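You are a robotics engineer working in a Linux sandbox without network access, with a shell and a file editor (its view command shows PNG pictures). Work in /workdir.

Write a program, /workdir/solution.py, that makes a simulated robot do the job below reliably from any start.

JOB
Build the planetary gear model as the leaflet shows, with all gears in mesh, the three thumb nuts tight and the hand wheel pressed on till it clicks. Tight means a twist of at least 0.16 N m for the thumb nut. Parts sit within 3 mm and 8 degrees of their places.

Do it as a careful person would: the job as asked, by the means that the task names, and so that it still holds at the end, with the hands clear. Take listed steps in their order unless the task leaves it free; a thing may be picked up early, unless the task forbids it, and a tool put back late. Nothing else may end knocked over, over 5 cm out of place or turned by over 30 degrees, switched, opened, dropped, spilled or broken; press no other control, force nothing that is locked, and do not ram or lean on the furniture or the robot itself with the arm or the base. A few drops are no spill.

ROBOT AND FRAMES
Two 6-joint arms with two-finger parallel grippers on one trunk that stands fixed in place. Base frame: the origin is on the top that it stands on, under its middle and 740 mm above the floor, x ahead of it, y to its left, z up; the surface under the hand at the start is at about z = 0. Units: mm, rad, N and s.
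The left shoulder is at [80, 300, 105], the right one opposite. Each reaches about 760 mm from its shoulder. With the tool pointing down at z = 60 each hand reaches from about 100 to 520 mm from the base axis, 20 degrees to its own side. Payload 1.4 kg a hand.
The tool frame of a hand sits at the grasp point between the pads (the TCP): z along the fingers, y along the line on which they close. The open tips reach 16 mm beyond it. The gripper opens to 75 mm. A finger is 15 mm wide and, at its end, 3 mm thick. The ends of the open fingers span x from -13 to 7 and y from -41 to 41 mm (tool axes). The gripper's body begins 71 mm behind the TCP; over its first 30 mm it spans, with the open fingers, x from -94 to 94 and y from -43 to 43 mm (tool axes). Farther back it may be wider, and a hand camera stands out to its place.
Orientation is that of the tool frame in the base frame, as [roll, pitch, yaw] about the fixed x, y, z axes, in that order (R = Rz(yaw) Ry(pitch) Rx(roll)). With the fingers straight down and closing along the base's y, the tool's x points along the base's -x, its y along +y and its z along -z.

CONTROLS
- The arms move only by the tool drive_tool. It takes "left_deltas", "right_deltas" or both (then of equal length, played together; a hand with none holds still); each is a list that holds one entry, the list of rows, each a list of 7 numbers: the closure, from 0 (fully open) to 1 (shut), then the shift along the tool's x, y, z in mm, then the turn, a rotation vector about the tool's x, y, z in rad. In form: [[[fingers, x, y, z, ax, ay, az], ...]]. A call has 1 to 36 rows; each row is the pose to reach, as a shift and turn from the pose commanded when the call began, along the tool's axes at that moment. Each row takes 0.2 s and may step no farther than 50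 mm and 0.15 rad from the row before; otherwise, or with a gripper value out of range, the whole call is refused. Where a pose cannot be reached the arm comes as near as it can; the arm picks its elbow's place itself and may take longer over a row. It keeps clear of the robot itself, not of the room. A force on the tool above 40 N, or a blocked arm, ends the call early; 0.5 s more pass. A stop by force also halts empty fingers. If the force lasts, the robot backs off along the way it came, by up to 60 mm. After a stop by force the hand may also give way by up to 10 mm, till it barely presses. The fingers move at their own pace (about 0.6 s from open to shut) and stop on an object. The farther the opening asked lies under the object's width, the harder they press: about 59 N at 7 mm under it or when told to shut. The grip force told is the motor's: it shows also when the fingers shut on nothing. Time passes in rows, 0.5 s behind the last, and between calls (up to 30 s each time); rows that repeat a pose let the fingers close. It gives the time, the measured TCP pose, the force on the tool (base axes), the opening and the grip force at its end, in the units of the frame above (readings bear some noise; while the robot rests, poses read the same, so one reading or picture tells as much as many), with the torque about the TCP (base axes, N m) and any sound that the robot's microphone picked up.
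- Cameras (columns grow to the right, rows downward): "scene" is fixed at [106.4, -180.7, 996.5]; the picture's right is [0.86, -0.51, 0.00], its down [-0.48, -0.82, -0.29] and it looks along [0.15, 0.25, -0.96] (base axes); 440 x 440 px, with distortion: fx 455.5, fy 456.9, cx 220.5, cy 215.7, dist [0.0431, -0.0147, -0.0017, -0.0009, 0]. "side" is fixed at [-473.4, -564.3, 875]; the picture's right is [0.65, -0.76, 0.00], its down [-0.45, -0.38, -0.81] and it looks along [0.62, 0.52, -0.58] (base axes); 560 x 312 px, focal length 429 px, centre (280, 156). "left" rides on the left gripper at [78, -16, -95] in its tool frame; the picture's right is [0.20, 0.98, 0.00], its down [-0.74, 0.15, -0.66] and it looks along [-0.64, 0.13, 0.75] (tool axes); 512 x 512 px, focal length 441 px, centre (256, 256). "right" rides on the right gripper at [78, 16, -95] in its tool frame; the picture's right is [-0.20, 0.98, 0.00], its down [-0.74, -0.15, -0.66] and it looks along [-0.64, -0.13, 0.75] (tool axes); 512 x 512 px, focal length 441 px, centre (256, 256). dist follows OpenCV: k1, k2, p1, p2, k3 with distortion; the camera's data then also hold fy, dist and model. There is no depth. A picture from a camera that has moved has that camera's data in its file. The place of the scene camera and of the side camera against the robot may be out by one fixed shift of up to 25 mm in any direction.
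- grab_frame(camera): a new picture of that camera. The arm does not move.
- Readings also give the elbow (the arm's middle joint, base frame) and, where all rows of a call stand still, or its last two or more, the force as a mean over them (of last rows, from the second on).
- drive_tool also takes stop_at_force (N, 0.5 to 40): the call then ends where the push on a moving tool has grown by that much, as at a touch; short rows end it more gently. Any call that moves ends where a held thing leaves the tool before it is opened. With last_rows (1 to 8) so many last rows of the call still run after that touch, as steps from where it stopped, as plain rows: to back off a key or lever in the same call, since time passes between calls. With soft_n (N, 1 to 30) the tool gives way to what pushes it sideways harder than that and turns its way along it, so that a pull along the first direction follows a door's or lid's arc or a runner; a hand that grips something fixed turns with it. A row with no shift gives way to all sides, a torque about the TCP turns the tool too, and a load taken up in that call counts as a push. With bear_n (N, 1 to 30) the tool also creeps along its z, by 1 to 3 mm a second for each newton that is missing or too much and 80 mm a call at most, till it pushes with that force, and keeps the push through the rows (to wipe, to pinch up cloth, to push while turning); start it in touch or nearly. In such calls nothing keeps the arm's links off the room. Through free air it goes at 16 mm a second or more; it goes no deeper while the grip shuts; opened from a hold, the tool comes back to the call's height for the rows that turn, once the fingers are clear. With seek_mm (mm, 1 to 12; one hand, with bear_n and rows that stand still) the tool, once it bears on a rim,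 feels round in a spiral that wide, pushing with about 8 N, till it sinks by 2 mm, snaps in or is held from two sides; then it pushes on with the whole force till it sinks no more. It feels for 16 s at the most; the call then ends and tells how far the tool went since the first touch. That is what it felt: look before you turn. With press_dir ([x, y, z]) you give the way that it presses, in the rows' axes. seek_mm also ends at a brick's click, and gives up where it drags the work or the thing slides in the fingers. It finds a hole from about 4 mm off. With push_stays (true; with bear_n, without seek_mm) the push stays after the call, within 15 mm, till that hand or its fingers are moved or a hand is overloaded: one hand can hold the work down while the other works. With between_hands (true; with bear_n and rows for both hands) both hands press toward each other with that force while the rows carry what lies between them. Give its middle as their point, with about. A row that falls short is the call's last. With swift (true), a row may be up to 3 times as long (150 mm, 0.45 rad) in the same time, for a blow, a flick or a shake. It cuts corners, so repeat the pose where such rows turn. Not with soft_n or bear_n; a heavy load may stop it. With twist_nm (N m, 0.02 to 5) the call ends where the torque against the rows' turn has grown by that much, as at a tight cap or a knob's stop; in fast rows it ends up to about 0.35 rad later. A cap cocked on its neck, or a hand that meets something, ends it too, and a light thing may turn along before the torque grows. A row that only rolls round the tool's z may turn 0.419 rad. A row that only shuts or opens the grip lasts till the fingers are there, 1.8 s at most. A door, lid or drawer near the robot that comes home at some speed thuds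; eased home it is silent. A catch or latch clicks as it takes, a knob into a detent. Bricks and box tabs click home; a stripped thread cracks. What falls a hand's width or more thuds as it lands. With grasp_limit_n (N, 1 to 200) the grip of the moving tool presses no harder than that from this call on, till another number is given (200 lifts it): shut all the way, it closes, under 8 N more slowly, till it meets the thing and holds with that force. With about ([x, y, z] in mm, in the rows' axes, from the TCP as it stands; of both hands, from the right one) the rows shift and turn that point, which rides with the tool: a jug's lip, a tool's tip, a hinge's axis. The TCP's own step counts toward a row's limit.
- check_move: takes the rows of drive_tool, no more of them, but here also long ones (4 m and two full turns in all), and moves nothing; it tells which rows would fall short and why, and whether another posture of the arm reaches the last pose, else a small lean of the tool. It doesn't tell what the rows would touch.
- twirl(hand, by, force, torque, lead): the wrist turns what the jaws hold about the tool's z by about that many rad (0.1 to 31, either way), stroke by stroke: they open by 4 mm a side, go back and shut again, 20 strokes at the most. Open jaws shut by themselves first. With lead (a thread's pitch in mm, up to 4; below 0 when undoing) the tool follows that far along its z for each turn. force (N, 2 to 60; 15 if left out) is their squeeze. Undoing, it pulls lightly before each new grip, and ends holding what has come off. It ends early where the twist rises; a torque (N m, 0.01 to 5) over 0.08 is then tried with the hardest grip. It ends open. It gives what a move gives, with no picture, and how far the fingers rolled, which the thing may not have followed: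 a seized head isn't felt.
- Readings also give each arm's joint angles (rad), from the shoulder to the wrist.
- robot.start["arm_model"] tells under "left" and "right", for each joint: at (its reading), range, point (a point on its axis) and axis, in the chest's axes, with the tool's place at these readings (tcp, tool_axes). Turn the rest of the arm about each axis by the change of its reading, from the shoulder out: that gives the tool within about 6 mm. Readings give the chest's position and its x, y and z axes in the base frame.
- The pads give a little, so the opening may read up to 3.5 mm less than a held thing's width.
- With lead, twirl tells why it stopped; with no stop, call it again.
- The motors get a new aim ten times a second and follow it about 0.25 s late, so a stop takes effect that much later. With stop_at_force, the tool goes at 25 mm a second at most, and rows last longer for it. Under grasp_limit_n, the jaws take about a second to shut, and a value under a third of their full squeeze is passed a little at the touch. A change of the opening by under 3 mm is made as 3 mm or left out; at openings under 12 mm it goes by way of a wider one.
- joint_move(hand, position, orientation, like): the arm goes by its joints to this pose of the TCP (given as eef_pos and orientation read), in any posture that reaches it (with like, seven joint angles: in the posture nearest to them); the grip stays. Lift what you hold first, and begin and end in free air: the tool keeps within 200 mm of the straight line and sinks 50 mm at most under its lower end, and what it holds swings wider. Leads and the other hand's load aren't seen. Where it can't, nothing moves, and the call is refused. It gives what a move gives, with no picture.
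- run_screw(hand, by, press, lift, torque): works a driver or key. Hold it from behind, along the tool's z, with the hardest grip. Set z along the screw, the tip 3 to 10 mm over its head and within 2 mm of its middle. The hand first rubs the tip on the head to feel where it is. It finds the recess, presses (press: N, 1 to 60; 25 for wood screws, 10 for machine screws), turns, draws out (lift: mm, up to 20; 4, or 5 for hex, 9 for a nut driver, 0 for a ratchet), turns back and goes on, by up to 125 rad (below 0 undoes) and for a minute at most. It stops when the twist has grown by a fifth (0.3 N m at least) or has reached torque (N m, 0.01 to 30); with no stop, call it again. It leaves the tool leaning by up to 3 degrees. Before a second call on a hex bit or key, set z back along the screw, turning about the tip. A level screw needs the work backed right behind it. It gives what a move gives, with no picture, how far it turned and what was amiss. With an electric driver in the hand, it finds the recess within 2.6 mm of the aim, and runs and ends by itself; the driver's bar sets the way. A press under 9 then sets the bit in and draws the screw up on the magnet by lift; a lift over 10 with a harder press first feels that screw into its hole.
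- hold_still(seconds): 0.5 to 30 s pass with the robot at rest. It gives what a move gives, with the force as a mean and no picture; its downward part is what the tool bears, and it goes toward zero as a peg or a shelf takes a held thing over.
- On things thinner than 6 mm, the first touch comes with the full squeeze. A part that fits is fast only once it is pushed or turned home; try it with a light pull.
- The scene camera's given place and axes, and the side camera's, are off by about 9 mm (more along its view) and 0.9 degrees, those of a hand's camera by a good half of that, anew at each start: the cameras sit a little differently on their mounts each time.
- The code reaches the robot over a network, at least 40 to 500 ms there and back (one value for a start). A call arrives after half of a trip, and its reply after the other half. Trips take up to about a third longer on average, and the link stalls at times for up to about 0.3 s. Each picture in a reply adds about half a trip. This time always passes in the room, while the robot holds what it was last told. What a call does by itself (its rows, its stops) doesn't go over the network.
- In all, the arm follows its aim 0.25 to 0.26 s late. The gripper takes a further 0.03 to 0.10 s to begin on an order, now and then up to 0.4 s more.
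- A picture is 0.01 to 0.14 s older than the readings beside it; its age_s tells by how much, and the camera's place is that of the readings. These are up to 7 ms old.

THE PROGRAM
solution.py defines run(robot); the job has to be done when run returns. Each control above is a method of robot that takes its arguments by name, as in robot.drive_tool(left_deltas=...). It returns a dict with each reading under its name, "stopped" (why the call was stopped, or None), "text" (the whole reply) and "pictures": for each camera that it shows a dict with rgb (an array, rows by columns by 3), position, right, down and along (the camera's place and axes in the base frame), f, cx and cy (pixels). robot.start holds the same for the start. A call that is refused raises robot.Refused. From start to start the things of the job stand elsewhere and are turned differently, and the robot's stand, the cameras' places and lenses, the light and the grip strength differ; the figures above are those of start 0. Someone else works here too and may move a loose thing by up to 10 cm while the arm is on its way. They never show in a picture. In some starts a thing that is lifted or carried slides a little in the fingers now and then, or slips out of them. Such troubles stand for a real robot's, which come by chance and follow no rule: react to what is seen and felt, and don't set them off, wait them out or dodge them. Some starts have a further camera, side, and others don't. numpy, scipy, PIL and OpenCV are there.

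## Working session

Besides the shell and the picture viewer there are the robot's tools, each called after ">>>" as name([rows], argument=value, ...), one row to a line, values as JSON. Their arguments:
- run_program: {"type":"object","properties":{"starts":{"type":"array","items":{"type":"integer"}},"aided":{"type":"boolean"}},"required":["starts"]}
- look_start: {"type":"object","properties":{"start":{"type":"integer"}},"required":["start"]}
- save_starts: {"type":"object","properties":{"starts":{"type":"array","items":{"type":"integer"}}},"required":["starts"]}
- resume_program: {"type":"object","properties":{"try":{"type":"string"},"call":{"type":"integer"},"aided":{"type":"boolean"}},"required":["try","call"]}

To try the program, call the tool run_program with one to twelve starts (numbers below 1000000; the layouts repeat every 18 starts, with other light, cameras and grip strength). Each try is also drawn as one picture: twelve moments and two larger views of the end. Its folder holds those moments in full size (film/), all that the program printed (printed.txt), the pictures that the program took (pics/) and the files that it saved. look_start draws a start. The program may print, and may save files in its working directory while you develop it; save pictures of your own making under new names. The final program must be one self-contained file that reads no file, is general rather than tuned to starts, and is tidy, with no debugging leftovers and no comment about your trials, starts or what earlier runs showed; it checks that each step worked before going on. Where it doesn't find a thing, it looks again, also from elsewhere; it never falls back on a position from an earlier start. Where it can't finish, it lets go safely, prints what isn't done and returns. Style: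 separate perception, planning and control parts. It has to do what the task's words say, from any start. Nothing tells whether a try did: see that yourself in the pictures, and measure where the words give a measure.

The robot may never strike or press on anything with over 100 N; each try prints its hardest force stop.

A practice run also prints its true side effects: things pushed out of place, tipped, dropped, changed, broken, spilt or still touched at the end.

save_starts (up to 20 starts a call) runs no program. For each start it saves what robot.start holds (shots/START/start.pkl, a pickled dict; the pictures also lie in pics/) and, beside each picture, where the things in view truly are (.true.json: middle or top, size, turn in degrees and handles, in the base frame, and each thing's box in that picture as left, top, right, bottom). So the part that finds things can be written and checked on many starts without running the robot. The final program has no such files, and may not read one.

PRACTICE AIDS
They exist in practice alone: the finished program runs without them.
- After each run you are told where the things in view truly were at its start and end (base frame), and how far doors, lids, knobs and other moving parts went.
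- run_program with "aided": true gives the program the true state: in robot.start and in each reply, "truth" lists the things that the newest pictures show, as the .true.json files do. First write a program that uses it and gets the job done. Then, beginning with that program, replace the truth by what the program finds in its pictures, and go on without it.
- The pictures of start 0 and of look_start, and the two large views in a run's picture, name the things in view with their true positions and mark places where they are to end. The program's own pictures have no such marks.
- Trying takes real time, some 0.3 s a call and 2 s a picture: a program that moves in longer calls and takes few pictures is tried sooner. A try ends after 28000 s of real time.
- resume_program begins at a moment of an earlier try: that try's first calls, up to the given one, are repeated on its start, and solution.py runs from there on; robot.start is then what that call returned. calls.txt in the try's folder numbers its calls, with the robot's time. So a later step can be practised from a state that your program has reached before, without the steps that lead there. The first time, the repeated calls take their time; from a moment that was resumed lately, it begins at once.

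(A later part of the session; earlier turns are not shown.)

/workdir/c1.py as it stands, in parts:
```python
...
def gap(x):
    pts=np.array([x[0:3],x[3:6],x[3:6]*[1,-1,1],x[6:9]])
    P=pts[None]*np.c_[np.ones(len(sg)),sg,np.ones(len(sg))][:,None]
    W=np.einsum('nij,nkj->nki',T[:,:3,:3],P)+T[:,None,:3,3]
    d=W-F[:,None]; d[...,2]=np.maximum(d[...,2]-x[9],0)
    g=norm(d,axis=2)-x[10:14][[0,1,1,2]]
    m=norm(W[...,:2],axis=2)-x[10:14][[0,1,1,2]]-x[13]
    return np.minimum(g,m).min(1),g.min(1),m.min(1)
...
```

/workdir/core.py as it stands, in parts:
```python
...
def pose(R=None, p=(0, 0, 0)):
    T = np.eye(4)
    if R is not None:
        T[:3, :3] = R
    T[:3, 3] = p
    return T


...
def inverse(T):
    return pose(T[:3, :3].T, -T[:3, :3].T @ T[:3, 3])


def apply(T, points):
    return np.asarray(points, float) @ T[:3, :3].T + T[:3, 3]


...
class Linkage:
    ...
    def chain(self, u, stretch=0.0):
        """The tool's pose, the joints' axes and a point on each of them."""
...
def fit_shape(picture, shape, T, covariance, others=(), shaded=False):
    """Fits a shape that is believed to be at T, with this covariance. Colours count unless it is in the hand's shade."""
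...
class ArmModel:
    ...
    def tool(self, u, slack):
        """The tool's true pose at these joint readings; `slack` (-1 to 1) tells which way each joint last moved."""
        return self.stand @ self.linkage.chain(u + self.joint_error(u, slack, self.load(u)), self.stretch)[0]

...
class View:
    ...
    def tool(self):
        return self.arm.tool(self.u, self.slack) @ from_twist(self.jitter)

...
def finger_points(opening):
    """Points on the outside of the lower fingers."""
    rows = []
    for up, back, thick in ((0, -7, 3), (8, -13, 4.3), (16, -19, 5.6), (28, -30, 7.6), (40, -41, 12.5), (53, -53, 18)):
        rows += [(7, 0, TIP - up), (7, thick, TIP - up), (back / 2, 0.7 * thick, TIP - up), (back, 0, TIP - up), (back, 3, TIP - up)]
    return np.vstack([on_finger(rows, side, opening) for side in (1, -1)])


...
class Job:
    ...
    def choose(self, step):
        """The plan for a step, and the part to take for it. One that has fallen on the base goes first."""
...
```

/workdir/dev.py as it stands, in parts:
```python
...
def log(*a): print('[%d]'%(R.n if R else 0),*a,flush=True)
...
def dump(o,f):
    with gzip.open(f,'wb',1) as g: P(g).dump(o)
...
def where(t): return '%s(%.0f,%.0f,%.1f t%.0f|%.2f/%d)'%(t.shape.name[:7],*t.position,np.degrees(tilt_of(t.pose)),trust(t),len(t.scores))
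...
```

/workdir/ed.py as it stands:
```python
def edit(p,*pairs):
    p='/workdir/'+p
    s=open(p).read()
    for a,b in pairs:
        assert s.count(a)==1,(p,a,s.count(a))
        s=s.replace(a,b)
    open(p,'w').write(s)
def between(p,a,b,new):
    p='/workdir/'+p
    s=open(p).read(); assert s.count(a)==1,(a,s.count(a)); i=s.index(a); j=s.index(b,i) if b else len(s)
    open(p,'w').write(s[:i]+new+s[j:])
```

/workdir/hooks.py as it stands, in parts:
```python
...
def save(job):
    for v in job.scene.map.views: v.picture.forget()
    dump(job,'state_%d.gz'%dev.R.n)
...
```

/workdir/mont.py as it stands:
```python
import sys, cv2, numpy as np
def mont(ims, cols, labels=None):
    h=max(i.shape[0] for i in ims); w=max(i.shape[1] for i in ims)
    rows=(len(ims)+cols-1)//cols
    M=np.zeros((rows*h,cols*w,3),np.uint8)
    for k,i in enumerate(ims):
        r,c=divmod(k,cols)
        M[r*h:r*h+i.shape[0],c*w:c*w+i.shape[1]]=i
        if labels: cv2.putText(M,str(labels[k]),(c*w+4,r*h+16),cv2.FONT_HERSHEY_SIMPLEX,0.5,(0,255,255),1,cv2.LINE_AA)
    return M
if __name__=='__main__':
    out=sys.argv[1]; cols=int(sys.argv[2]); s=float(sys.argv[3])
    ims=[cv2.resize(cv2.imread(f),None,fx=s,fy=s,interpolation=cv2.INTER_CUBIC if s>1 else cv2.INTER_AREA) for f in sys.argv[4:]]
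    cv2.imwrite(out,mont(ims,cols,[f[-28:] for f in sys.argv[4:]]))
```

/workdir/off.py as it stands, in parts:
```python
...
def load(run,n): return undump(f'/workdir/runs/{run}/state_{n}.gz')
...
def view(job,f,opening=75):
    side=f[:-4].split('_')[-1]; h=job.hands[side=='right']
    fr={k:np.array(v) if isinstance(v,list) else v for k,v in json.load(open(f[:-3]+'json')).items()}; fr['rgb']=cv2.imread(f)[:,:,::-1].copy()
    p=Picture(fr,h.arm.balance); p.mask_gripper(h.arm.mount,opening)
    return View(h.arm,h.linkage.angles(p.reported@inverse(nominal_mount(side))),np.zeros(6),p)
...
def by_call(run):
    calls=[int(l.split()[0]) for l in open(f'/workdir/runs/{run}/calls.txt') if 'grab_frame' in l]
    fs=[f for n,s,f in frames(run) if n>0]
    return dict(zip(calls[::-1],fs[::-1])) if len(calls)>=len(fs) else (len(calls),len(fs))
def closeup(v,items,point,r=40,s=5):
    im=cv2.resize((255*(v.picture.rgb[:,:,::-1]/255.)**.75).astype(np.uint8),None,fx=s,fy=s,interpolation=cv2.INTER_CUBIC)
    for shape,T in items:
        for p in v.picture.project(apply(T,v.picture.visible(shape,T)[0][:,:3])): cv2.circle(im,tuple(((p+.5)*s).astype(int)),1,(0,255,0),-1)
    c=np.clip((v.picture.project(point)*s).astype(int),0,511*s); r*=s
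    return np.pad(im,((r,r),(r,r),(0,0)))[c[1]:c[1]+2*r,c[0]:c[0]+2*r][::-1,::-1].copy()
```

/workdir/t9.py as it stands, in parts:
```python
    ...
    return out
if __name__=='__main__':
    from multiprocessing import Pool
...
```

>>> run_program(starts=[72,73,78,79,76,81])

```text
start 72: the program ran to its end; ended at 145 s after 902 calls; force stops 0; side effects: none; picture: runs/040_start72/film.png
truly, at the start (base frame, mm): slate gear base middle [330.0, 148.0, 38.0], turned -83.0 degrees; gear spacer middle [280.0, -5.0, 10.0], turned -90.0 degrees; gear spacer middle [280.0, -65.0, 10.0], turned -90.0 degrees; gear spacer middle [280.0, -125.0, 10.0], turned -90.0 degrees; gear spacer middle [280.0, -185.0, 10.0], turned -90.0 degrees; planet bearing middle [338.0, -5.0, 18.0], turned -90.0 degrees; planet gear middle [293.0, 529.0, 10.0], turned -148.0 degrees; pillar sleeve middle [396.0, -5.0, 15.0], turned -90.0 degrees; planet bearing middle [338.0, -65.0, 18.0], turned -90.0 degrees; planet gear middle [292.0, 421.0, 12.0], turned -90.0 degrees; pillar sleeve middle [396.0, -65.0, 15.0], turned -90.0 degrees; planet bearing middle [338.0, -125.0, 18.0], turned -90.0 degrees; planet gear middle [292.0, 349.0, 12.0], turned -90.0 degrees; pillar sleeve middle [396.0, -125.0, 15.0], turned -90.0 degrees; sun gear middle [220.0, 368.0, 26.0], turned -123.0 degrees; ring gear middle [420.0, 443.0, 16.0], turned -90.0 degrees
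truly, at the end (base frame, mm): slate gear base middle [330.0, 148.0, 38.0], turned -83.0 degrees; gear spacer middle [280.0, -5.0, 10.0], turned -90.0 degrees; gear spacer middle [280.0, -65.0, 10.0], turned -90.0 degrees; gear spacer middle [280.0, -125.0, 10.0], turned -90.0 degrees; gear spacer middle [280.0, -185.0, 10.0], turned -90.0 degrees; planet bearing middle [338.0, -5.0, 18.0], turned -90.0 degrees; planet gear middle [293.0, 529.0, 10.0], turned -148.0 degrees; pillar sleeve middle [396.0, -5.0, 15.0], turned -90.0 degrees; planet bearing middle [338.0, -65.0, 18.0], turned -90.0 degrees; planet gear middle [292.0, 421.0, 12.0], turned -90.0 degrees; pillar sleeve middle [396.0, -65.0, 15.0], turned -90.0 degrees; planet bearing middle [338.0, -125.0, 18.0], turned -90.0 degrees; planet gear middle [292.0, 349.0, 12.0], turned -90.0 degrees; pillar sleeve middle [396.0, -125.0, 15.0], turned -90.0 degrees; sun gear middle [220.0, 368.0, 26.0], turned -123.0 degrees; ring gear middle [420.0, 443.0, 16.0], turned -90.0 degrees
left: 20 ['spacer on the centre pin'] troubles 0 t=3 cpu=2 real=185 mem=114

start 73: the program ran to its end; ended at 258 s after 902 calls; force stops 0; side effects: none; picture: runs/040_start73/film.png
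truly, at the start (base frame, mm): slate gear base middle [321.0, 35.0, 38.0], turned -86.0 degrees; gear spacer middle [280.0, -105.0, 10.0], turned -90.0 degrees; gear spacer middle [280.0, -165.0, 10.0], turned -90.0 degrees; gear spacer middle [280.0, -225.0, 10.0], turned -90.0 degrees; gear spacer middle [203.0, -327.0, 4.0], turned 108.0 degrees; planet bearing middle [338.0, -105.0, 18.0], turned -90.0 degrees; planet gear middle [292.0, 393.0, 12.0], turned -90.0 degrees; pillar sleeve middle [396.0, -105.0, 15.0], turned -90.0 degrees; planet bearing middle [338.0, -165.0, 18.0], turned -90.0 degrees; planet gear middle [292.0, 321.0, 12.0], turned -90.0 degrees; pillar sleeve middle [396.0, -165.0, 15.0], turned -90.0 degrees; planet bearing middle [338.0, -225.0, 18.0], turned -90.0 degrees; planet gear middle [341.0, 237.0, 12.0], turned 166.0 degrees; pillar sleeve middle [396.0, -225.0, 15.0], turned -90.0 degrees; sun gear middle [137.0, 191.0, 23.0], turned 41.0 degrees; ring gear middle [420.0, 343.0, 16.0], turned -90.0 degrees
truly, at the end (base frame, mm): slate gear base middle [321.0, 35.0, 38.0], turned -86.0 degrees; gear spacer middle [280.0, -105.0, 10.0], turned -90.0 degrees; gear spacer middle [280.0, -165.0, 10.0], turned -90.0 degrees; gear spacer middle [280.0, -225.0, 10.0], turned -90.0 degrees; gear spacer middle [203.0, -327.0, 4.0], turned 108.0 degrees; planet bearing middle [338.0, -105.0, 18.0], turned -90.0 degrees; planet gear middle [292.0, 393.0, 12.0], turned -90.0 degrees; pillar sleeve middle [396.0, -105.0, 15.0], turned -90.0 degrees; planet bearing middle [338.0, -165.0, 18.0], turned -90.0 degrees; planet gear middle [292.0, 321.0, 12.0], turned -90.0 degrees; pillar sleeve middle [396.0, -165.0, 15.0], turned -90.0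 degrees; planet bearing middle [338.0, -225.0, 18.0], turned -90.0 degrees; planet gear middle [341.0, 237.0, 12.0], turned 166.0 degrees; pillar sleeve middle [396.0, -225.0, 15.0], turned -90.0 degrees; sun gear middle [137.0, 191.0, 23.0], turned 41.0 degrees; ring gear middle [420.0, 343.0, 16.0], turned -90.0 degrees
left: 20 ['spacer on the centre pin'] troubles 0 t=3 cpu=2 real=262 mem=115

start 78: the program ran to its end; ended at 145 s after 902 calls; force stops 0; side effects: none; picture: runs/040_start78/film.png
truly, at the start (base frame, mm): slate gear base middle [320.0, 42.0, 38.0], turned -91.0 degrees; gear spacer middle [280.0, -105.0, 10.0], turned -90.0 degrees; gear spacer middle [280.0, -165.0, 10.0], turned -90.0 degrees; gear spacer middle [280.0, -225.0, 10.0], turned -90.0 degrees; gear spacer middle [205.0, -337.0, 4.0], turned -47.0 degrees; planet bearing middle [338.0, -105.0, 18.0], turned -90.0 degrees; planet gear middle [292.0, 393.0, 12.0], turned -90.0 degrees; pillar sleeve middle [396.0, -105.0, 15.0], turned -90.0 degrees; planet bearing middle [338.0, -165.0, 18.0], turned -90.0 degrees; planet gear middle [292.0, 321.0, 12.0], turned -90.0 degrees; pillar sleeve middle [396.0, -165.0, 15.0], turned -90.0 degrees; planet bearing middle [338.0, -225.0, 18.0], turned -90.0 degrees; planet gear middle [292.0, 249.0, 12.0], turned -90.0 degrees; pillar sleeve middle [396.0, -225.0, 15.0], turned -90.0 degrees; sun gear middle [197.0, 293.0, 23.0], turned -19.0 degrees; ring gear middle [420.0, 343.0, 16.0], turned -90.0 degrees
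truly, at the end (base frame, mm): slate gear base middle [320.0, 42.0, 38.0], turned -91.0 degrees; gear spacer middle [280.0, -105.0, 10.0], turned -90.0 degrees; gear spacer middle [280.0, -165.0, 10.0], turned -90.0 degrees; gear spacer middle [280.0, -225.0, 10.0], turned -90.0 degrees; gear spacer middle [205.0, -337.0, 4.0], turned -47.0 degrees; planet bearing middle [338.0, -105.0, 18.0], turned -90.0 degrees; planet gear middle [292.0, 393.0, 12.0], turned -90.0 degrees; pillar sleeve middle [396.0, -105.0, 15.0], turned -90.0 degrees; planet bearing middle [338.0, -165.0, 18.0], turned -90.0 degrees; planet gear middle [292.0, 321.0, 12.0], turned -90.0 degrees; pillar sleeve middle [396.0, -165.0, 15.0], turned -90.0 degrees; planet bearing middle [338.0, -225.0, 18.0], turned -90.0 degrees; planet gear middle [292.0, 249.0, 12.0], turned -90.0 degrees; pillar sleeve middle [396.0, -225.0, 15.0], turned -90.0 degrees; sun gear middle [197.0, 293.0, 23.0], turned -19.0 degrees; ring gear middle [420.0, 343.0, 16.0], turned -90.0 degrees
left: 20 ['spacer on the centre pin'] troubles 0 t=3 cpu=2 real=205 mem=114

start 79: the program ran to its end; ended at 107 s after 902 calls; force stops 0; side effects: none; picture: runs/040_start79/film.png
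truly, at the start (base frame, mm): slate gear base middle [261.0, 139.0, 38.0], turned -89.0 degrees; gear spacer middle [286.0, -227.0, 10.0], turned 63.0 degrees; gear spacer middle [230.0, -65.0, 10.0], turned -90.0 degrees; gear spacer middle [230.0, -125.0, 10.0], turned -90.0 degrees; gear spacer middle [242.0, -227.0, 10.0], turned -168.0 degrees; planet bearing middle [288.0, -5.0, 18.0], turned -90.0 degrees; planet gear middle [244.0, 492.0, 12.0], turned -89.0 degrees; pillar sleeve middle [346.0, -5.0, 15.0], turned -90.0 degrees; planet bearing middle [288.0, -65.0, 18.0], turned -90.0 degrees; planet gear middle [244.0, 420.0, 12.0], turned -89.0 degrees; pillar sleeve middle [346.0, -65.0, 15.0], turned -90.0 degrees; planet bearing middle [288.0, -125.0, 18.0], turned -90.0 degrees; planet gear middle [245.0, 348.0, 12.0], turned -89.0 degrees; pillar sleeve middle [346.0, -125.0, 15.0], turned -90.0 degrees; sun gear middle [245.0, 276.0, 29.0], turned -89.0 degrees; ring gear middle [372.0, 443.0, 16.0], turned -89.0 degrees
truly, at the end (base frame, mm): slate gear base middle [261.0, 139.0, 38.0], turned -89.0 degrees; gear spacer middle [286.0, -227.0, 10.0], turned 63.0 degrees; gear spacer middle [230.0, -65.0, 10.0], turned -90.0 degrees; gear spacer middle [230.0, -125.0, 10.0], turned -90.0 degrees; gear spacer middle [242.0, -227.0, 10.0], turned -168.0 degrees; planet bearing middle [288.0, -5.0, 18.0], turned -90.0 degrees; planet gear middle [244.0, 492.0, 12.0], turned -89.0 degrees; pillar sleeve middle [346.0, -5.0, 15.0], turned -90.0 degrees; planet bearing middle [288.0, -65.0, 18.0], turned -90.0 degrees; planet gear middle [244.0, 420.0, 12.0], turned -89.0 degrees; pillar sleeve middle [346.0, -65.0, 15.0], turned -90.0 degrees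; planet bearing middle [288.0, -125.0, 18.0], turned -90.0 degrees; planet gear middle [245.0, 348.0, 12.0], turned -89.0 degrees; pillar sleeve middle [346.0, -125.0, 15.0], turned -90.0 degrees; sun gear middle [245.0, 276.0, 29.0], turned -89.0 degrees; ring gear middle [372.0, 443.0, 16.0], turned -89.0 degrees
left: 20 ['spacer on the centre pin'] troubles 0 t=3 cpu=2 real=174 mem=115

start 76: the program ran to its end; ended at 130 s after 902 calls; force stops 0; side effects: none; picture: runs/040_start76/film.png
truly, at the start (base frame, mm): slate gear base middle [314.0, 42.0, 38.0], turned -85.0 degrees; gear spacer middle [369.0, -339.0, 4.0], turned -24.0 degrees; gear spacer middle [280.0, -165.0, 10.0], turned -90.0 degrees; gear spacer middle [280.0, -225.0, 10.0], turned -90.0 degrees; gear spacer middle [283.0, -341.0, 4.0], turned -131.0 degrees; planet bearing middle [338.0, -105.0, 18.0], turned -90.0 degrees; planet gear middle [292.0, 393.0, 12.0], turned -90.0 degrees; pillar sleeve middle [396.0, -105.0, 15.0], turned -90.0 degrees; planet bearing middle [338.0, -165.0, 18.0], turned -90.0 degrees; planet gear middle [292.0, 321.0, 12.0], turned -90.0 degrees; pillar sleeve middle [396.0, -165.0, 15.0], turned -90.0 degrees; planet bearing middle [338.0, -225.0, 18.0], turned -90.0 degrees; planet gear middle [292.0, 249.0, 12.0], turned -90.0 degrees; pillar sleeve middle [396.0, -225.0, 15.0], turned -90.0 degrees; sun gear middle [156.0, 243.0, 23.0], turned 20.0 degrees; ring gear middle [420.0, 343.0, 16.0], turned -90.0 degrees
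truly, at the end (base frame, mm): slate gear base middle [314.0, 42.0, 38.0], turned -85.0 degrees; gear spacer middle [369.0, -339.0, 4.0], turned -24.0 degrees; gear spacer middle [280.0, -165.0, 10.0], turned -90.0 degrees; gear spacer middle [280.0, -225.0, 10.0], turned -90.0 degrees; gear spacer middle [283.0, -341.0, 4.0], turned -131.0 degrees; planet bearing middle [338.0, -105.0, 18.0], turned -90.0 degrees; planet gear middle [292.0, 393.0, 12.0], turned -90.0 degrees; pillar sleeve middle [396.0, -105.0, 15.0], turned -90.0 degrees; planet bearing middle [338.0, -165.0, 18.0], turned -90.0 degrees; planet gear middle [292.0, 321.0, 12.0], turned -90.0 degrees; pillar sleeve middle [396.0, -165.0, 15.0], turned -90.0 degrees; planet bearing middle [338.0, -225.0, 18.0], turned -90.0 degrees; planet gear middle [292.0, 249.0, 12.0], turned -90.0 degrees; pillar sleeve middle [396.0, -225.0, 15.0], turned -90.0 degrees; sun gear middle [156.0, 243.0, 23.0], turned 20.0 degrees; ring gear middle [420.0, 343.0, 16.0], turned -90.0 degrees
left: 20 ['spacer on the centre pin'] troubles 0 t=3 cpu=2 real=175 mem=115

start 81: the program ran to its end; ended at 184 s after 902 calls; force stops 0; side effects: none; picture: runs/040_start81/film.png
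truly, at the start (base frame, mm): slate gear base middle [330.0, 145.0, 38.0], turned -89.0 degrees; gear spacer middle [280.0, -5.0, 10.0], turned -90.0 degrees; gear spacer middle [280.0, -65.0, 10.0], turned -90.0 degrees; gear spacer middle [280.0, -125.0, 10.0], turned -90.0 degrees; gear spacer middle [171.0, -177.0, 4.0], turned -13.0 degrees; planet bearing middle [338.0, -5.0, 18.0], turned -90.0 degrees; planet gear middle [296.0, 493.0, 12.0], turned -90.0 degrees; pillar sleeve middle [396.0, -5.0, 15.0], turned -90.0 degrees; planet bearing middle [338.0, -65.0, 18.0], turned -90.0 degrees; planet gear middle [370.0, 336.0, 12.0], turned -123.0 degrees; pillar sleeve middle [396.0, -65.0, 15.0], turned -90.0 degrees; planet bearing middle [338.0, -125.0, 18.0], turned -90.0 degrees; planet gear middle [295.0, 349.0, 12.0], turned -90.0 degrees; pillar sleeve middle [396.0, -125.0, 15.0], turned -90.0 degrees; sun gear middle [184.0, 424.0, 23.0], turned -34.0 degrees; ring gear middle [424.0, 442.0, 16.0], turned -90.0 degrees
truly, at the end (base frame, mm): slate gear base middle [330.0, 145.0, 38.0], turned -89.0 degrees; gear spacer middle [280.0, -5.0, 10.0], turned -90.0 degrees; gear spacer middle [280.0, -65.0, 10.0], turned -90.0 degrees; gear spacer middle [280.0, -125.0, 10.0], turned -90.0 degrees; gear spacer middle [171.0, -177.0, 4.0], turned -13.0 degrees; planet bearing middle [338.0, -5.0, 18.0], turned -90.0 degrees; planet gear middle [296.0, 493.0, 12.0], turned -90.0 degrees; pillar sleeve middle [396.0, -5.0, 15.0], turned -90.0 degrees; planet bearing middle [338.0, -65.0, 18.0], turned -90.0 degrees; planet gear middle [370.0, 336.0, 12.0], turned -123.0 degrees; pillar sleeve middle [396.0, -65.0, 15.0], turned -90.0 degrees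; planet bearing middle [338.0, -125.0, 18.0], turned -90.0 degrees; planet gear middle [295.0, 349.0, 12.0], turned -90.0 degrees; pillar sleeve middle [396.0, -125.0, 15.0], turned -90.0 degrees; sun gear middle [184.0, 424.0, 23.0], turned -34.0 degrees; ring gear middle [424.0, 442.0, 16.0], turned -90.0 degrees
left: 20 ['spacer on the centre pin'] troubles 0 t=3 cpu=2 real=207 mem=114
```

```bash
cd /workdir; cat > o11.py <<'E'
from off import *
import re,collections
D=[]
for f in glob.glob('runs/040_*/self.pkl'):
    o,L=pickle.load(open(f,'rb')); D+=[(*x,L) for x in o]
c=collections.Counter(re.sub(r'[-\d.]+','N',x[3]) for x in D)
for t,n in c.most_common(14): print(n,t[:420].replace('\n',' | '))
E
python3 o11.py
```

```text
3405 every row is in reach
455 right hand would fall short: row N (row N: the arm would meet the robot's body; short by N mm and N rad; no clear posture reaches the last pose from here)
443 left hand would fall short: row N (row N: the arm would meet the robot's body; short by N mm and N rad; no clear posture reaches the last pose from here)
393 left hand would fall short: row N (row N: the arm would meet the robot's body; short by N mm and N rad; no clear posture reaches the last pose from here; it does with the tool turned by [N, N, N] rad about the base axes)
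388 right hand would fall short: row N (row N: the arm would meet the robot's body; short by N mm and N rad; no clear posture reaches the last pose from here; it does with the tool turned by [N, N, N] rad about the base axes)
112 left hand would fall short: row N (row N: the arm would meet the robot's body; short by N mm and N rad; another posture of the arm reaches the last pose)
111 right hand would fall short: row N (row N: the arm would meet the robot's body; short by N mm and N rad; another posture of the arm reaches the last pose)
24 left hand would fall short: row N (row N: joint N at its end (N is at the shoulder); short by N mm and N rad; another posture of the arm reaches the last pose)
16 right hand would fall short: row N (row N: joint N at its end (N is at the shoulder); short by N mm and N rad; another posture of the arm reaches the last pose)
15 left hand would fall short: row N (row N: joint N at its end (N is at the shoulder); short by N mm and N rad; no clear posture reaches the last pose from here; it does with the tool turned by [N, N, N] rad about the base axes)
14 right hand would fall short: row N (row N: joint N at its end (N is at the shoulder); short by N mm and N rad; no clear posture reaches the last pose from here; it does with the tool turned by [N, N, N] rad about the base axes)
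9 left hand would fall short: row N (row N: joint N at its end (N is at the shoulder); short by N mm and N rad; no clear posture reaches the last pose from here)
6 right hand would fall short: row N (row N: joint N at its end (N is at the shoulder); short by N mm and N rad; no clear posture reaches the last pose from here)
3 right hand would fall short: row N (row N: joint N, N at its end (N is at the shoulder); short by N mm and N rad; no clear posture reaches the last pose from here)
```

```bash
cd /workdir; cat > o11.py <<'E'
from off import *
from scipy.optimize import least_squares
D=[]
for f in glob.glob('runs/040_*/self.pkl'):
    o,L=pickle.load(open(f,'rb')); D+=[(*x,L) for x in o]
D=[d for d in D if 'every row' in d[3] or 'body' in d[3] and 'no clear' in d[3]]
y=np.array(['every' in d[3] for d in D]); c=np.array([d[2] for d in D]); side=np.array([1 if d[0]=='left' else -1 for d in D])
print('ok share by closure',y[c==0].mean(),y[c>0].mean())
ch=[d[4].chain(d[1]) for d in D]; T=np.array([x[0] for x in ch]); AX=np.array([x[1] for x in ch]); PT=np.array([x[2] for x in ch])
pickle.dump((y,c,side,T,AX,PT,np.array([d[1] for d in D])),open('self_all.pkl','wb'))
def seg(p,a,b):
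    d=b-a; t=np.clip(((p-a)*d).sum(-1)/(d*d).sum(-1),0,1); return norm(p-a-t[...,None]*d,axis=-1)
# spheres in tool frame (x,y*side,z,r)
S0=np.array([[0,35,5,10],[0,-35,5,10],[-20,45,-45,25],[-20,-45,-45,25],[-70,25,-80,25],[-70,-25,-80,25],[78,-16,-100,25],[-44,0,-130,35],[20,-8,-115,12]],float)
def gaps(p):
    S=p[:36].reshape(9,4); m=p[36:39]; r=p[39:]
    loc=np.repeat(S[None,:,:3],len(y),0); loc[:,:,1]*=side[:,None]
    loc[:,:4,1]-=np.sign(loc[:,:4,1])*(c*37.5*r[10])[:,None]
    P=np.einsum('nij,nkj->nki',T[:,:3,:3],loc)+T[:,None,:3,3]; R=S[:,3]
    motor=PT[:,4]+m[0]*AX[:,4]+m[1]*(PT[:,3]-PT[:,4])/74
    P=np.concatenate([P,motor[:,None]],1); R=np.r_[R,m[2]]
    f=PT[:,None,0]
    G=[seg(P,f*(1,1,0),f*(1,1,0)+r[9]*UP)-r[0],norm(P-PT[:,None,1],axis=-1)-r[1],seg(P,PT[:,None,1],PT[:,None,2])-r[2],
       np.where(np.arange(10)==6,seg(P,PT[:,None,2],PT[:,None,3])-r[3],999),seg(P,np.zeros(3),r[5]*UP)-r[4],seg(P,r[5]*UP,np.array([r[7],0,r[5]+400]))-r[6]]
    return np.array(G)-R
p0=np.r_[S0.ravel(),60,0,35, 40,45,35,30,46,120,20,-150,0,60,1]
w=np.full(len(p0),1/25.); w[-1]=2; w[-4]=1/100
for sc in (8,4,2):
    def res(p):
        g=gaps(p); g=-sc/2*np.log(np.exp(-np.clip(g,-60,200)*2/sc).sum((0,2)))
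        return np.r_[np.sqrt(np.logaddexp(0,-np.where(y,g,-g)/sc)+1e-9),(p-p0)*w]
    p=least_squares(res,p0 if sc==8 else p,loss='soft_l1',max_nfev=25).x
    g=gaps(p).min((0,2)); print(sc,'err',((g>0)!=y).sum(),'bad with gap>3,6,10',[(~y&(g>k)).sum() for k in (3,6,10)],'ok with gap<-3,-6,-10',[(y&(g<-k)).sum() for k in (3,6,10)])
print(p[:36].reshape(9,4).round(0),p[36:].round(1))
G=gaps(p); k=G.transpose(1,0,2).reshape(len(y),-1).argmin(1)[~y]; print(np.bincount(k,minlength=60).reshape(6,10))
E
time python3 o11.py
```

```text
ok share by closure 0.666007123070835 0.6734454438795463
8 err 170 bad with gap>3,6,10 [np.int64(86), np.int64(60), np.int64(41)] ok with gap<-3,-6,-10 [np.int64(30), np.int64(15), np.int64(8)]
4 err 142 bad with gap>3,6,10 [np.int64(60), np.int64(47), np.int64(36)] ok with gap<-3,-6,-10 [np.int64(27), np.int64(13), np.int64(2)]
2 err 139 bad with gap>3,6,10 [np.int64(57), np.int64(46), np.int64(36)] ok with gap<-3,-6,-10 [np.int64(24), np.int64(12), np.int64(2)]
[[  -5.   37.    1.    7.]
 [  -9.  -26.    3.   14.]
 [  -5.   55.  -65.   10.]
 [  -4.  -39.  -67.   27.]
 [ -61.   28.  -80.   39.]
 [ -79.  -44.  -73.   23.]
 [  82.  -18. -104.   16.]
 [ -43.   12. -130.   41.]
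 [  26.   -5. -133.   23.]] [  53.    98.6   86.5   51.5   53.8   35.4   30.    46.5   70.1   34.3 -223.     0.    60.1    0.1]
[[ 35   0   5  16   0   0   7   0   0   0]
 [ 64  47 214 314  61  12 216  16  62   0]
 [  0   0   1   0   0   0 161   0   3   0]
 [  0   0   0   0   0   0   0   0   0   0]
 [  6  40   1  21  26  25   3   3   0   0]
 [  0  14   4  24  48  29  17  26  10 148]]
real	1m36.154s
user	1m33.970s
sys	0m9.648s
```

```bash
cd /workdir; cat > o12.py <<'E'
from off import *
from scipy.optimize import least_squares
y,c,side,T,AX,PT,U=pickle.load(open('self_all.pkl','rb'))
def seg(p,a,b):
    d=b-a; t=np.clip(((p-a)*d).sum(-1)/(d*d).sum(-1),0,1); return norm(p-a-t[...,None]*d,axis=-1)
PAIR=np.array([[-3,36,8,8],[-15,40,-25,16],[-5,50,-62,15],[-45,50,-72,15],[-78,45,-78,18]],float)
ONE=np.array([[82,-18,-104,16],[30,-5,-125,18],[-44,0,-110,42],[-44,0,-165,40]],float)
def gaps(p,side=side,T=T,AX=AX,PT=PT):
    A=p[:20].reshape(5,4); B=p[20:36].reshape(4,4); m=p[36:41]; r=p[41:]
    S=np.r_[A,A*(1,-1,1,1),B]
    loc=np.repeat(S[None,:,:3],len(side),0); loc[:,:,1]*=side[:,None]
    P=loc@T[:,:3,:3].transpose(0,2,1)+T[:,None,:3,3]
    motor=PT[:,4]+m[0]*AX[:,4]+m[1]*(PT[:,3]-PT[:,4])/74
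    P=np.concatenate([P,motor[:,None],(PT[:,3]+m[4]*AX[:,4])[:,None]],1); R=np.r_[S[:,3],m[2],m[3]]
    f=PT[:,None,0]; out=(PT[:,None,1]-f)/20
    G=[seg(P,f*(1,1,0),f*(1,1,0)+r[8]*UP)-r[0],seg(P,f+r[9]*out+r[11]*UP-r[10]*AX[:,None,1],f+r[9]*out+r[11]*UP+r[10]*AX[:,None,1])-r[1],seg(P,PT[:,None,1],PT[:,None,2])-r[2],
       seg(P,np.zeros(3),r[4]*UP)-r[3],seg(P,np.array([r[7],0,r[12]]),np.array([r[6],0,500]))-r[5]]
    return np.array(G)-R
if __name__=='__main__':
  p0=np.r_[PAIR.ravel(),ONE.ravel(),65,10,42,45,0, 50,45,35,46,70,30,-200,0,60,20,15,0,100]
  w=np.full(len(p0),1/20.); w[-7]=1/100
  p=p0
  for sc in (6,2.5):
    def res(p):
        g=gaps(p); g=-sc/2*np.log(np.exp(-np.clip(g,-60,200)*2/sc).sum((0,2)))
        return np.r_[np.sqrt(np.logaddexp(0,-np.where(y,g,-g)/sc)+1e-9),(p-p0)*w]
    p=least_squares(res,p,loss='soft_l1',max_nfev=18).x
    g=gaps(p).min((0,2)); print(sc,'err',((g>0)!=y).sum(),'bad with gap>3,6,10',[int((~y&(g>k)).sum()) for k in (3,6,10)],'ok with gap<-3,-6,-10',[int((y&(g<-k)).sum()) for k in (3,6,10)])
  print(p[:36].reshape(9,4).round(0),p[36:41].round(0),p[41:].round(1)); np.save('selfp.npy',p)
  G=gaps(p); k=G.transpose(1,0,2).reshape(len(y),-1).argmin(1)[~y]; print(np.bincount(k,minlength=80).reshape(5,16))
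  for i in np.where(~y&(g>10))[0][:25]: print(side[i],U[i].round(2),T[i,:3,3].round(0),round(g[i]))
E
time python3 o12.py
```

```text
6 err 157 bad with gap>3,6,10 [73, 52, 36] ok with gap<-3,-6,-10 [25, 10, 1]
2.5 err 158 bad with gap>3,6,10 [69, 49, 36] ok with gap<-3,-6,-10 [28, 10, 1]
[[  -5.   32.    7.    7.]
 [ -10.   33.  -27.   15.]
 [  -6.   52.  -66.   14.]
 [ -44.   50.  -75.   15.]
 [ -78.   42.  -71.   22.]
 [  79.  -19. -103.   17.]
 [  32.   -7. -126.   24.]
 [ -46.    1. -109.   47.]
 [ -44.    1. -165.   40.]] [70. 13. 41. 48. -0.] [  51.6   59.3   37.    48.5   64.    26.3 -200.9   -3.1   60.2   14.5   -0.    -6.9   98.4]
[[  8   4   2   0   0   0   4   5   0   0   0   0   0   0   0   0]
 [ 33  96 212  34   0  30  69 185  32   0 231  73  29   0   0   0]
 [  0   0   0   0   0   0   0   0   0   0 189  11   0   0   0   0]
 [ 16   8   6   5  11  26  13  10   6  21   3   0  10   0   2   0]
 [  1   2   1   3  17   6   7  10   9  18  17  15  53  12  83  41]]
-1 [ 1.27 -1.96  2.34 -0.37 -0.   -1.58] [  64. -139.   16.] 15
-1 [ 2.38 -1.47  2.18 -0.3  -0.43  0.76] [  38. -145.   20.] 32
-1 [ 1.37 -1.54  2.06 -0.06  0.42 -0.34] [   3. -172.   66.] 13
-1 [ 1.82 -2.02  2.18 -0.16 -0.   -0.63] [   5. -191.   61.] 13
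-1 [ 1.37 -1.77  2.1  -0.12  0.14  1.  ] [ 100. -173.   49.] 25
-1 [ 1.09 -1.68  2.28 -0.3   0.43 -0.43] [  29. -173.   29.] 11
-1 [ 2.32 -1.45  2.04 -0.01 -0.38  0.28] [  43. -173.   63.] 16
-1 [ 1.45 -1.51  1.94  0.07  0.08 -0.14] [  54. -187.   74.] 23
-1 [ 1.34 -1.76  2.27 -0.36  0.08 -0.49] [  53. -180.   12.] 23
-1 [ 1.   -2.01  2.25 -0.24 -0.   -1.38] [ 102. -156.   44.] 11
-1 [ 1.13 -1.69  2.18 -0.3  -0.06 -1.28] [  95. -149.   12.] 32
-1 [ 1.64 -1.91  2.32 -0.43 -0.02 -0.82] [  21. -164.   11.] 18
-1 [ 1.01 -1.28  2.11 -0.24  0.35 -0.46] [  53. -170.    8.] 38
-1 [ 1.13 -1.44  2.2  -0.19 -0.29  0.43] [ 155. -254.   22.] 11
1 [-0.93 -1.52  1.98 -0.02 -0.22  0.44] [ 92. 167.  64.] 43
1 [-1.14 -1.97  2.13 -0.01 -0.45 -1.69] [ 87. 164.  68.] 12
1 [-1.65 -1.82  2.3  -0.33 -0.46 -1.52] [ 14. 164.   5.] 14
1 [-2.38 -1.79  2.33 -0.41  0.35 -1.21] [ 29. 137.  21.] 24
1 [-2.25 -2.04  2.16 -0.09  0.12 -1.28] [ 25. 159.  77.] 16
1 [-1.67 -2.02  2.18 -0.2  -0.15 -1.31] [ 61. 146.  58.] 18
1 [-1.76 -2.08  2.49 -0.52  0.67  1.41] [102. 150.   3.] 14
1 [-1.49 -1.88  2.38 -0.61  0.15 -0.69] [124. 149.   0.] 15
1 [-1.6  -1.96  2.3  -0.34 -0.    1.41] [ 12. 150.  25.] 18
1 [-1.15 -1.54  2.12 -0.22 -0.33  0.71] [ 40. 148.  35.] 34
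1 [-1.42 -2.01  2.27 -0.26 -0.42 -1.57] [ 55. 145.  36.] 12
real	0m44.647s
user	0m42.254s
sys	0m5.157s
```

```bash
cd /workdir; python3 - <<'E'
from ed import *
edit('o12.py',("    return np.array(G)-R","    q=P-f*(1,1,0); q=np.abs(q)-r[13:16]; G.append(norm(np.maximum(q,0),axis=-1)+np.minimum(q.max(-1),0))\n    return np.array(G)-R"),("20,15,0,100]","20,15,0,100,45,115,70]"),("w[-7]=","w[-10]="),("minlength=80).reshape(5,16)","minlength=96).reshape(6,16)"))
E
time python3 o12.py
```

```text
6 err 89 bad with gap>3,6,10 [17, 6, 1] ok with gap<-3,-6,-10 [15, 4, 0]
2.5 err 86 bad with gap>3,6,10 [14, 5, 1] ok with gap<-3,-6,-10 [15, 3, 0]
[[  -2.   32.    7.    9.]
 [ -13.   32.  -26.   20.]
 [  -7.   49.  -66.   16.]
 [ -44.   47.  -72.   14.]
 [ -79.   38.  -67.   22.]
 [  84.  -18. -106.   16.]
 [  32.   -6. -123.   21.]
 [ -46.    0. -109.   45.]
 [ -43.    1. -165.   39.]] [67. 12. 40. 50. -1.] [  46.6   57.7   36.4   46.6   64.7   26.2 -201.    -3.9   60.3   11.3    0.    -2.    98.    36.1  113.1   64.5]
[[ 12   2   3   0   0   0   1   3   0   0   3   0   0   0   0   0]
 [ 26  85 204  18   0  28  67 164  15   0 205  77  22   0   0   0]
 [  0   0   0   0   0   0   0   0   0   0 179   4   0   0   0   0]
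 [ 16  12   8   4  11  26  15   9   5  20   3   0   9   0   2   0]
 [  1   2   1   3  20   6   9  10   7  19  16  12  43  15  79  42]
 [ 22  26   3   1   1  25  19  10   4  13  11   0   1   0   0   0]]
1 [-0.44 -1.39  2.15 -0.28  0.41 -0.26] [192. 322.  13.] 13
real	0m57.217s
user	0m53.682s
sys	0m6.574s
```

```bash
cd /workdir; grep '^\[3[6-9][0-9]\]' runs/039_start86/log.txt | grep -v 'ONPIN\|mounted\|TROUBLE\|search\|recovered' | cut -c1-200 | sed -n '2,22p;34,50p'; cat > o10.py <<'E'
from off import *
from mont import mont
ims=[]
for run,st,ns,shape in (('039_start86',366,(368,370),PLANET),('039_start86',391,(393,395),PLANET),('039_start72',889,(891,893),NUT)):
    fr=by_call(run); job=load(run,st); step=job.steps[0]
    class CM:
        def check_move(s,**k): return {'text':''}
    for h in job.hands: h.robot=CM()
    plan,t=job.choose(step); tool=t.pose@plan.grasp; print(where(t),'tips',apply(tool,finger_points(50)[[0,3,30,33]]).round(1),'up',t.pose[:3,2],'y',tool[:3,1],'z',tool[:3,2])
    for n in ns:
        v=view(job,fr[n]); f=fit_shape(v.picture,shape,inverse(v.camera)@t.pose,np.diag([2,2,2,.05,.05,.1])**2,shaded=True); print(n,f.score)
        ims.append(closeup(v,[(shape,f.pose)],apply(f.pose,shape.middle),130,2))
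cv2.imwrite('view/a.png',mont(ims,3,['']*len(ims)))
E
python3 o10.py
```

```text
[360]  held 0.57 seen 0.78 (0.13 0.17 1.03 | -0.4 -0.1 -0.0) part in base (-18.14 31.94 22.01 | 0.1 0.1 -46.1)
[361]   move [-0.1 -0.4  0.7] F [ 0.4 -0.5  0.4] (-18.15 30.98 23.37 | 0.1 0.0 -46.2)
[362] look left jit (0.08 0.49 0.09 | -0.0 0.0 -0.0) BASE 0.63 
[362]  held 0.57 seen 0.78 (0.24 0.11 0.96 | -0.4 -0.1 -0.1) part in base (-17.84 31.22 23.56 | 0.1 -0.0 -46.1)
[363]   press 7 3.7s F[-1.6  1.7  8.3] T[-0.03 -0.07  0.  ] w38.9 (-17.63 30.69 6.36 | -0.1 -0.1 -46.1)
[364]   grip 46.9  F[ 0.6 -1.1  0.5] T[0.01 0.   0.01] w46.9
[365]   move [ 0.4 -0.3 -4. ] F [-0.1 -0.3 -0.9]
[366] look left jit (0.24 0.30 0.42 | -0.0 0.1 -0.0) BASE 0.51 
[366] ===== planet gear on post 2 placed z 7.73 t=546 cpu=76 real=909 mem=313
[366] ===== planet gear on post 3  t=546 cpu=76 real=909 mem=313
[366] take left planet (304,323,5.8 t15|1.82/6) cost 10.4 RELAY [180.   2.   0.] tilt 0.44
[368] look left jit (0.00 -0.01 -0.00 | 0.0 0.0 -0.0) BASE -1.00 plan:0.72
[369]   move [-0.4 -0.5  0.3] F [ 0.4 -0.8  0.5]
[370] look left jit (0.22 -0.05 0.06 | 0.0 0.0 0.0) BASE -1.00 plan:0.63
[371]   grip 50.0  F[ 0.  -0.4  2.6] T[ 0.09 -0.04 -0.03] w50.0
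[372]   move [ 2.4 -1.   1.8] F [-0.7 -3.9  6. ]
[373]   move [ 0.1 -1.6  1.3] F [-4.6 -4.  10.7]
[374]   move [ 1.1 -1.1 -0.3] F [-4.1 -4.8 10.4]
[375]   move [ 8.2 -1.8  5. ] F [-7.6 -9.6 16.4]
[376]   move [ 7.8 -1.   3.5] F [-5.  -7.5 22. ]
[377]   grip 0.0  F[-12.  -22.8  26.1] T[ 3.07 -1.87  0.65] w30.4
[391] look left jit (-0.33 0.07 -0.19 | -0.0 -0.1 -0.0) BASE -1.00 ring:0.81 plan:0.77
[391]   -> planet (299,328,5.2 t13|1.19/4)
[391] ===== planet gear on post 3  t=581 cpu=79 real=941 mem=313
[391] take left planet (299,328,5.2 t13|1.19/4) cost 9.6 RELAY [180.   2.   0.] tilt 0.40
[393] look left jit (0.00 -0.00 -0.01 | 0.0 0.0 -0.0) BASE -1.00 plan:0.73
[394]   move [ 7.8 -4.5  6.8] F [-11.8 -12.7  25.9]
[395] look left jit (-0.82 -1.09 -0.34 | 0.1 -0.1 -0.0) BASE -1.00 plan:0.69
[396]   grip 50.0  F[ -3.4 -10.8  17.9] T[ 1.35 -0.73 -0.3 ] w50.0
[397]   move [19.5 -6.1  8.3] F [ -5.6 -21.6  31.1]
[398] !! drive_tool stopped in row 4 (left hand): the force on the tool passed its limit at 51 N (the readings are from after the stop); the commanded pose is now the measured one []
[398] ##### recover planet gear on post 3 None t=593 cpu=79 real=950 mem=313
planet (304,323,5.8 t15|1.82/6) tips [[282.  337.3   7.8]
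 [289.8 347.6  13.2]
 [318.9 304.8  16.7]
 [326.7 315.1  22.1]] up [-0.    0.26  0.96] y [-0.74  0.65 -0.18] z [ 0.38  0.19 -0.91]
368 0.7167517090063383
370 0.6304051464374801
planet (299,328,5.2 t13|1.19/4) tips [[273.9 331.5   7.5]
 [277.7 343.9  12.8]
 [321.2 315.7  10.9]
 [325.  328.1  16.3]] up [0.   0.22 0.98] y [-0.95  0.32 -0.07] z [ 0.18  0.34 -0.92]
393 0.7315189305107156
395 0.6954859229736761
thumb n(324,-227,4.4 t34|2.38/20) tips [[ 338.9 -215.5   23.9]
 [ 347.1 -226.7   25.8]
 [ 303.3 -245.     4.9]
 [ 311.6 -256.2    6.7]] up [ 0.02 -0.56  0.83] y [0.71 0.59 0.38] z [ 0.38  0.13 -0.91]Traceback (most recent call last):
  File "/workdir/o10.py", line 11, in <module>
    v=view(job,fr[n]); f=fit_shape(v.picture,shape,inverse(v.camera)@t.pose,np.diag([2,2,2,.05,.05,.1])**2,shaded=True); print(n,f.score)
               ~~^^^
KeyError: 891
```

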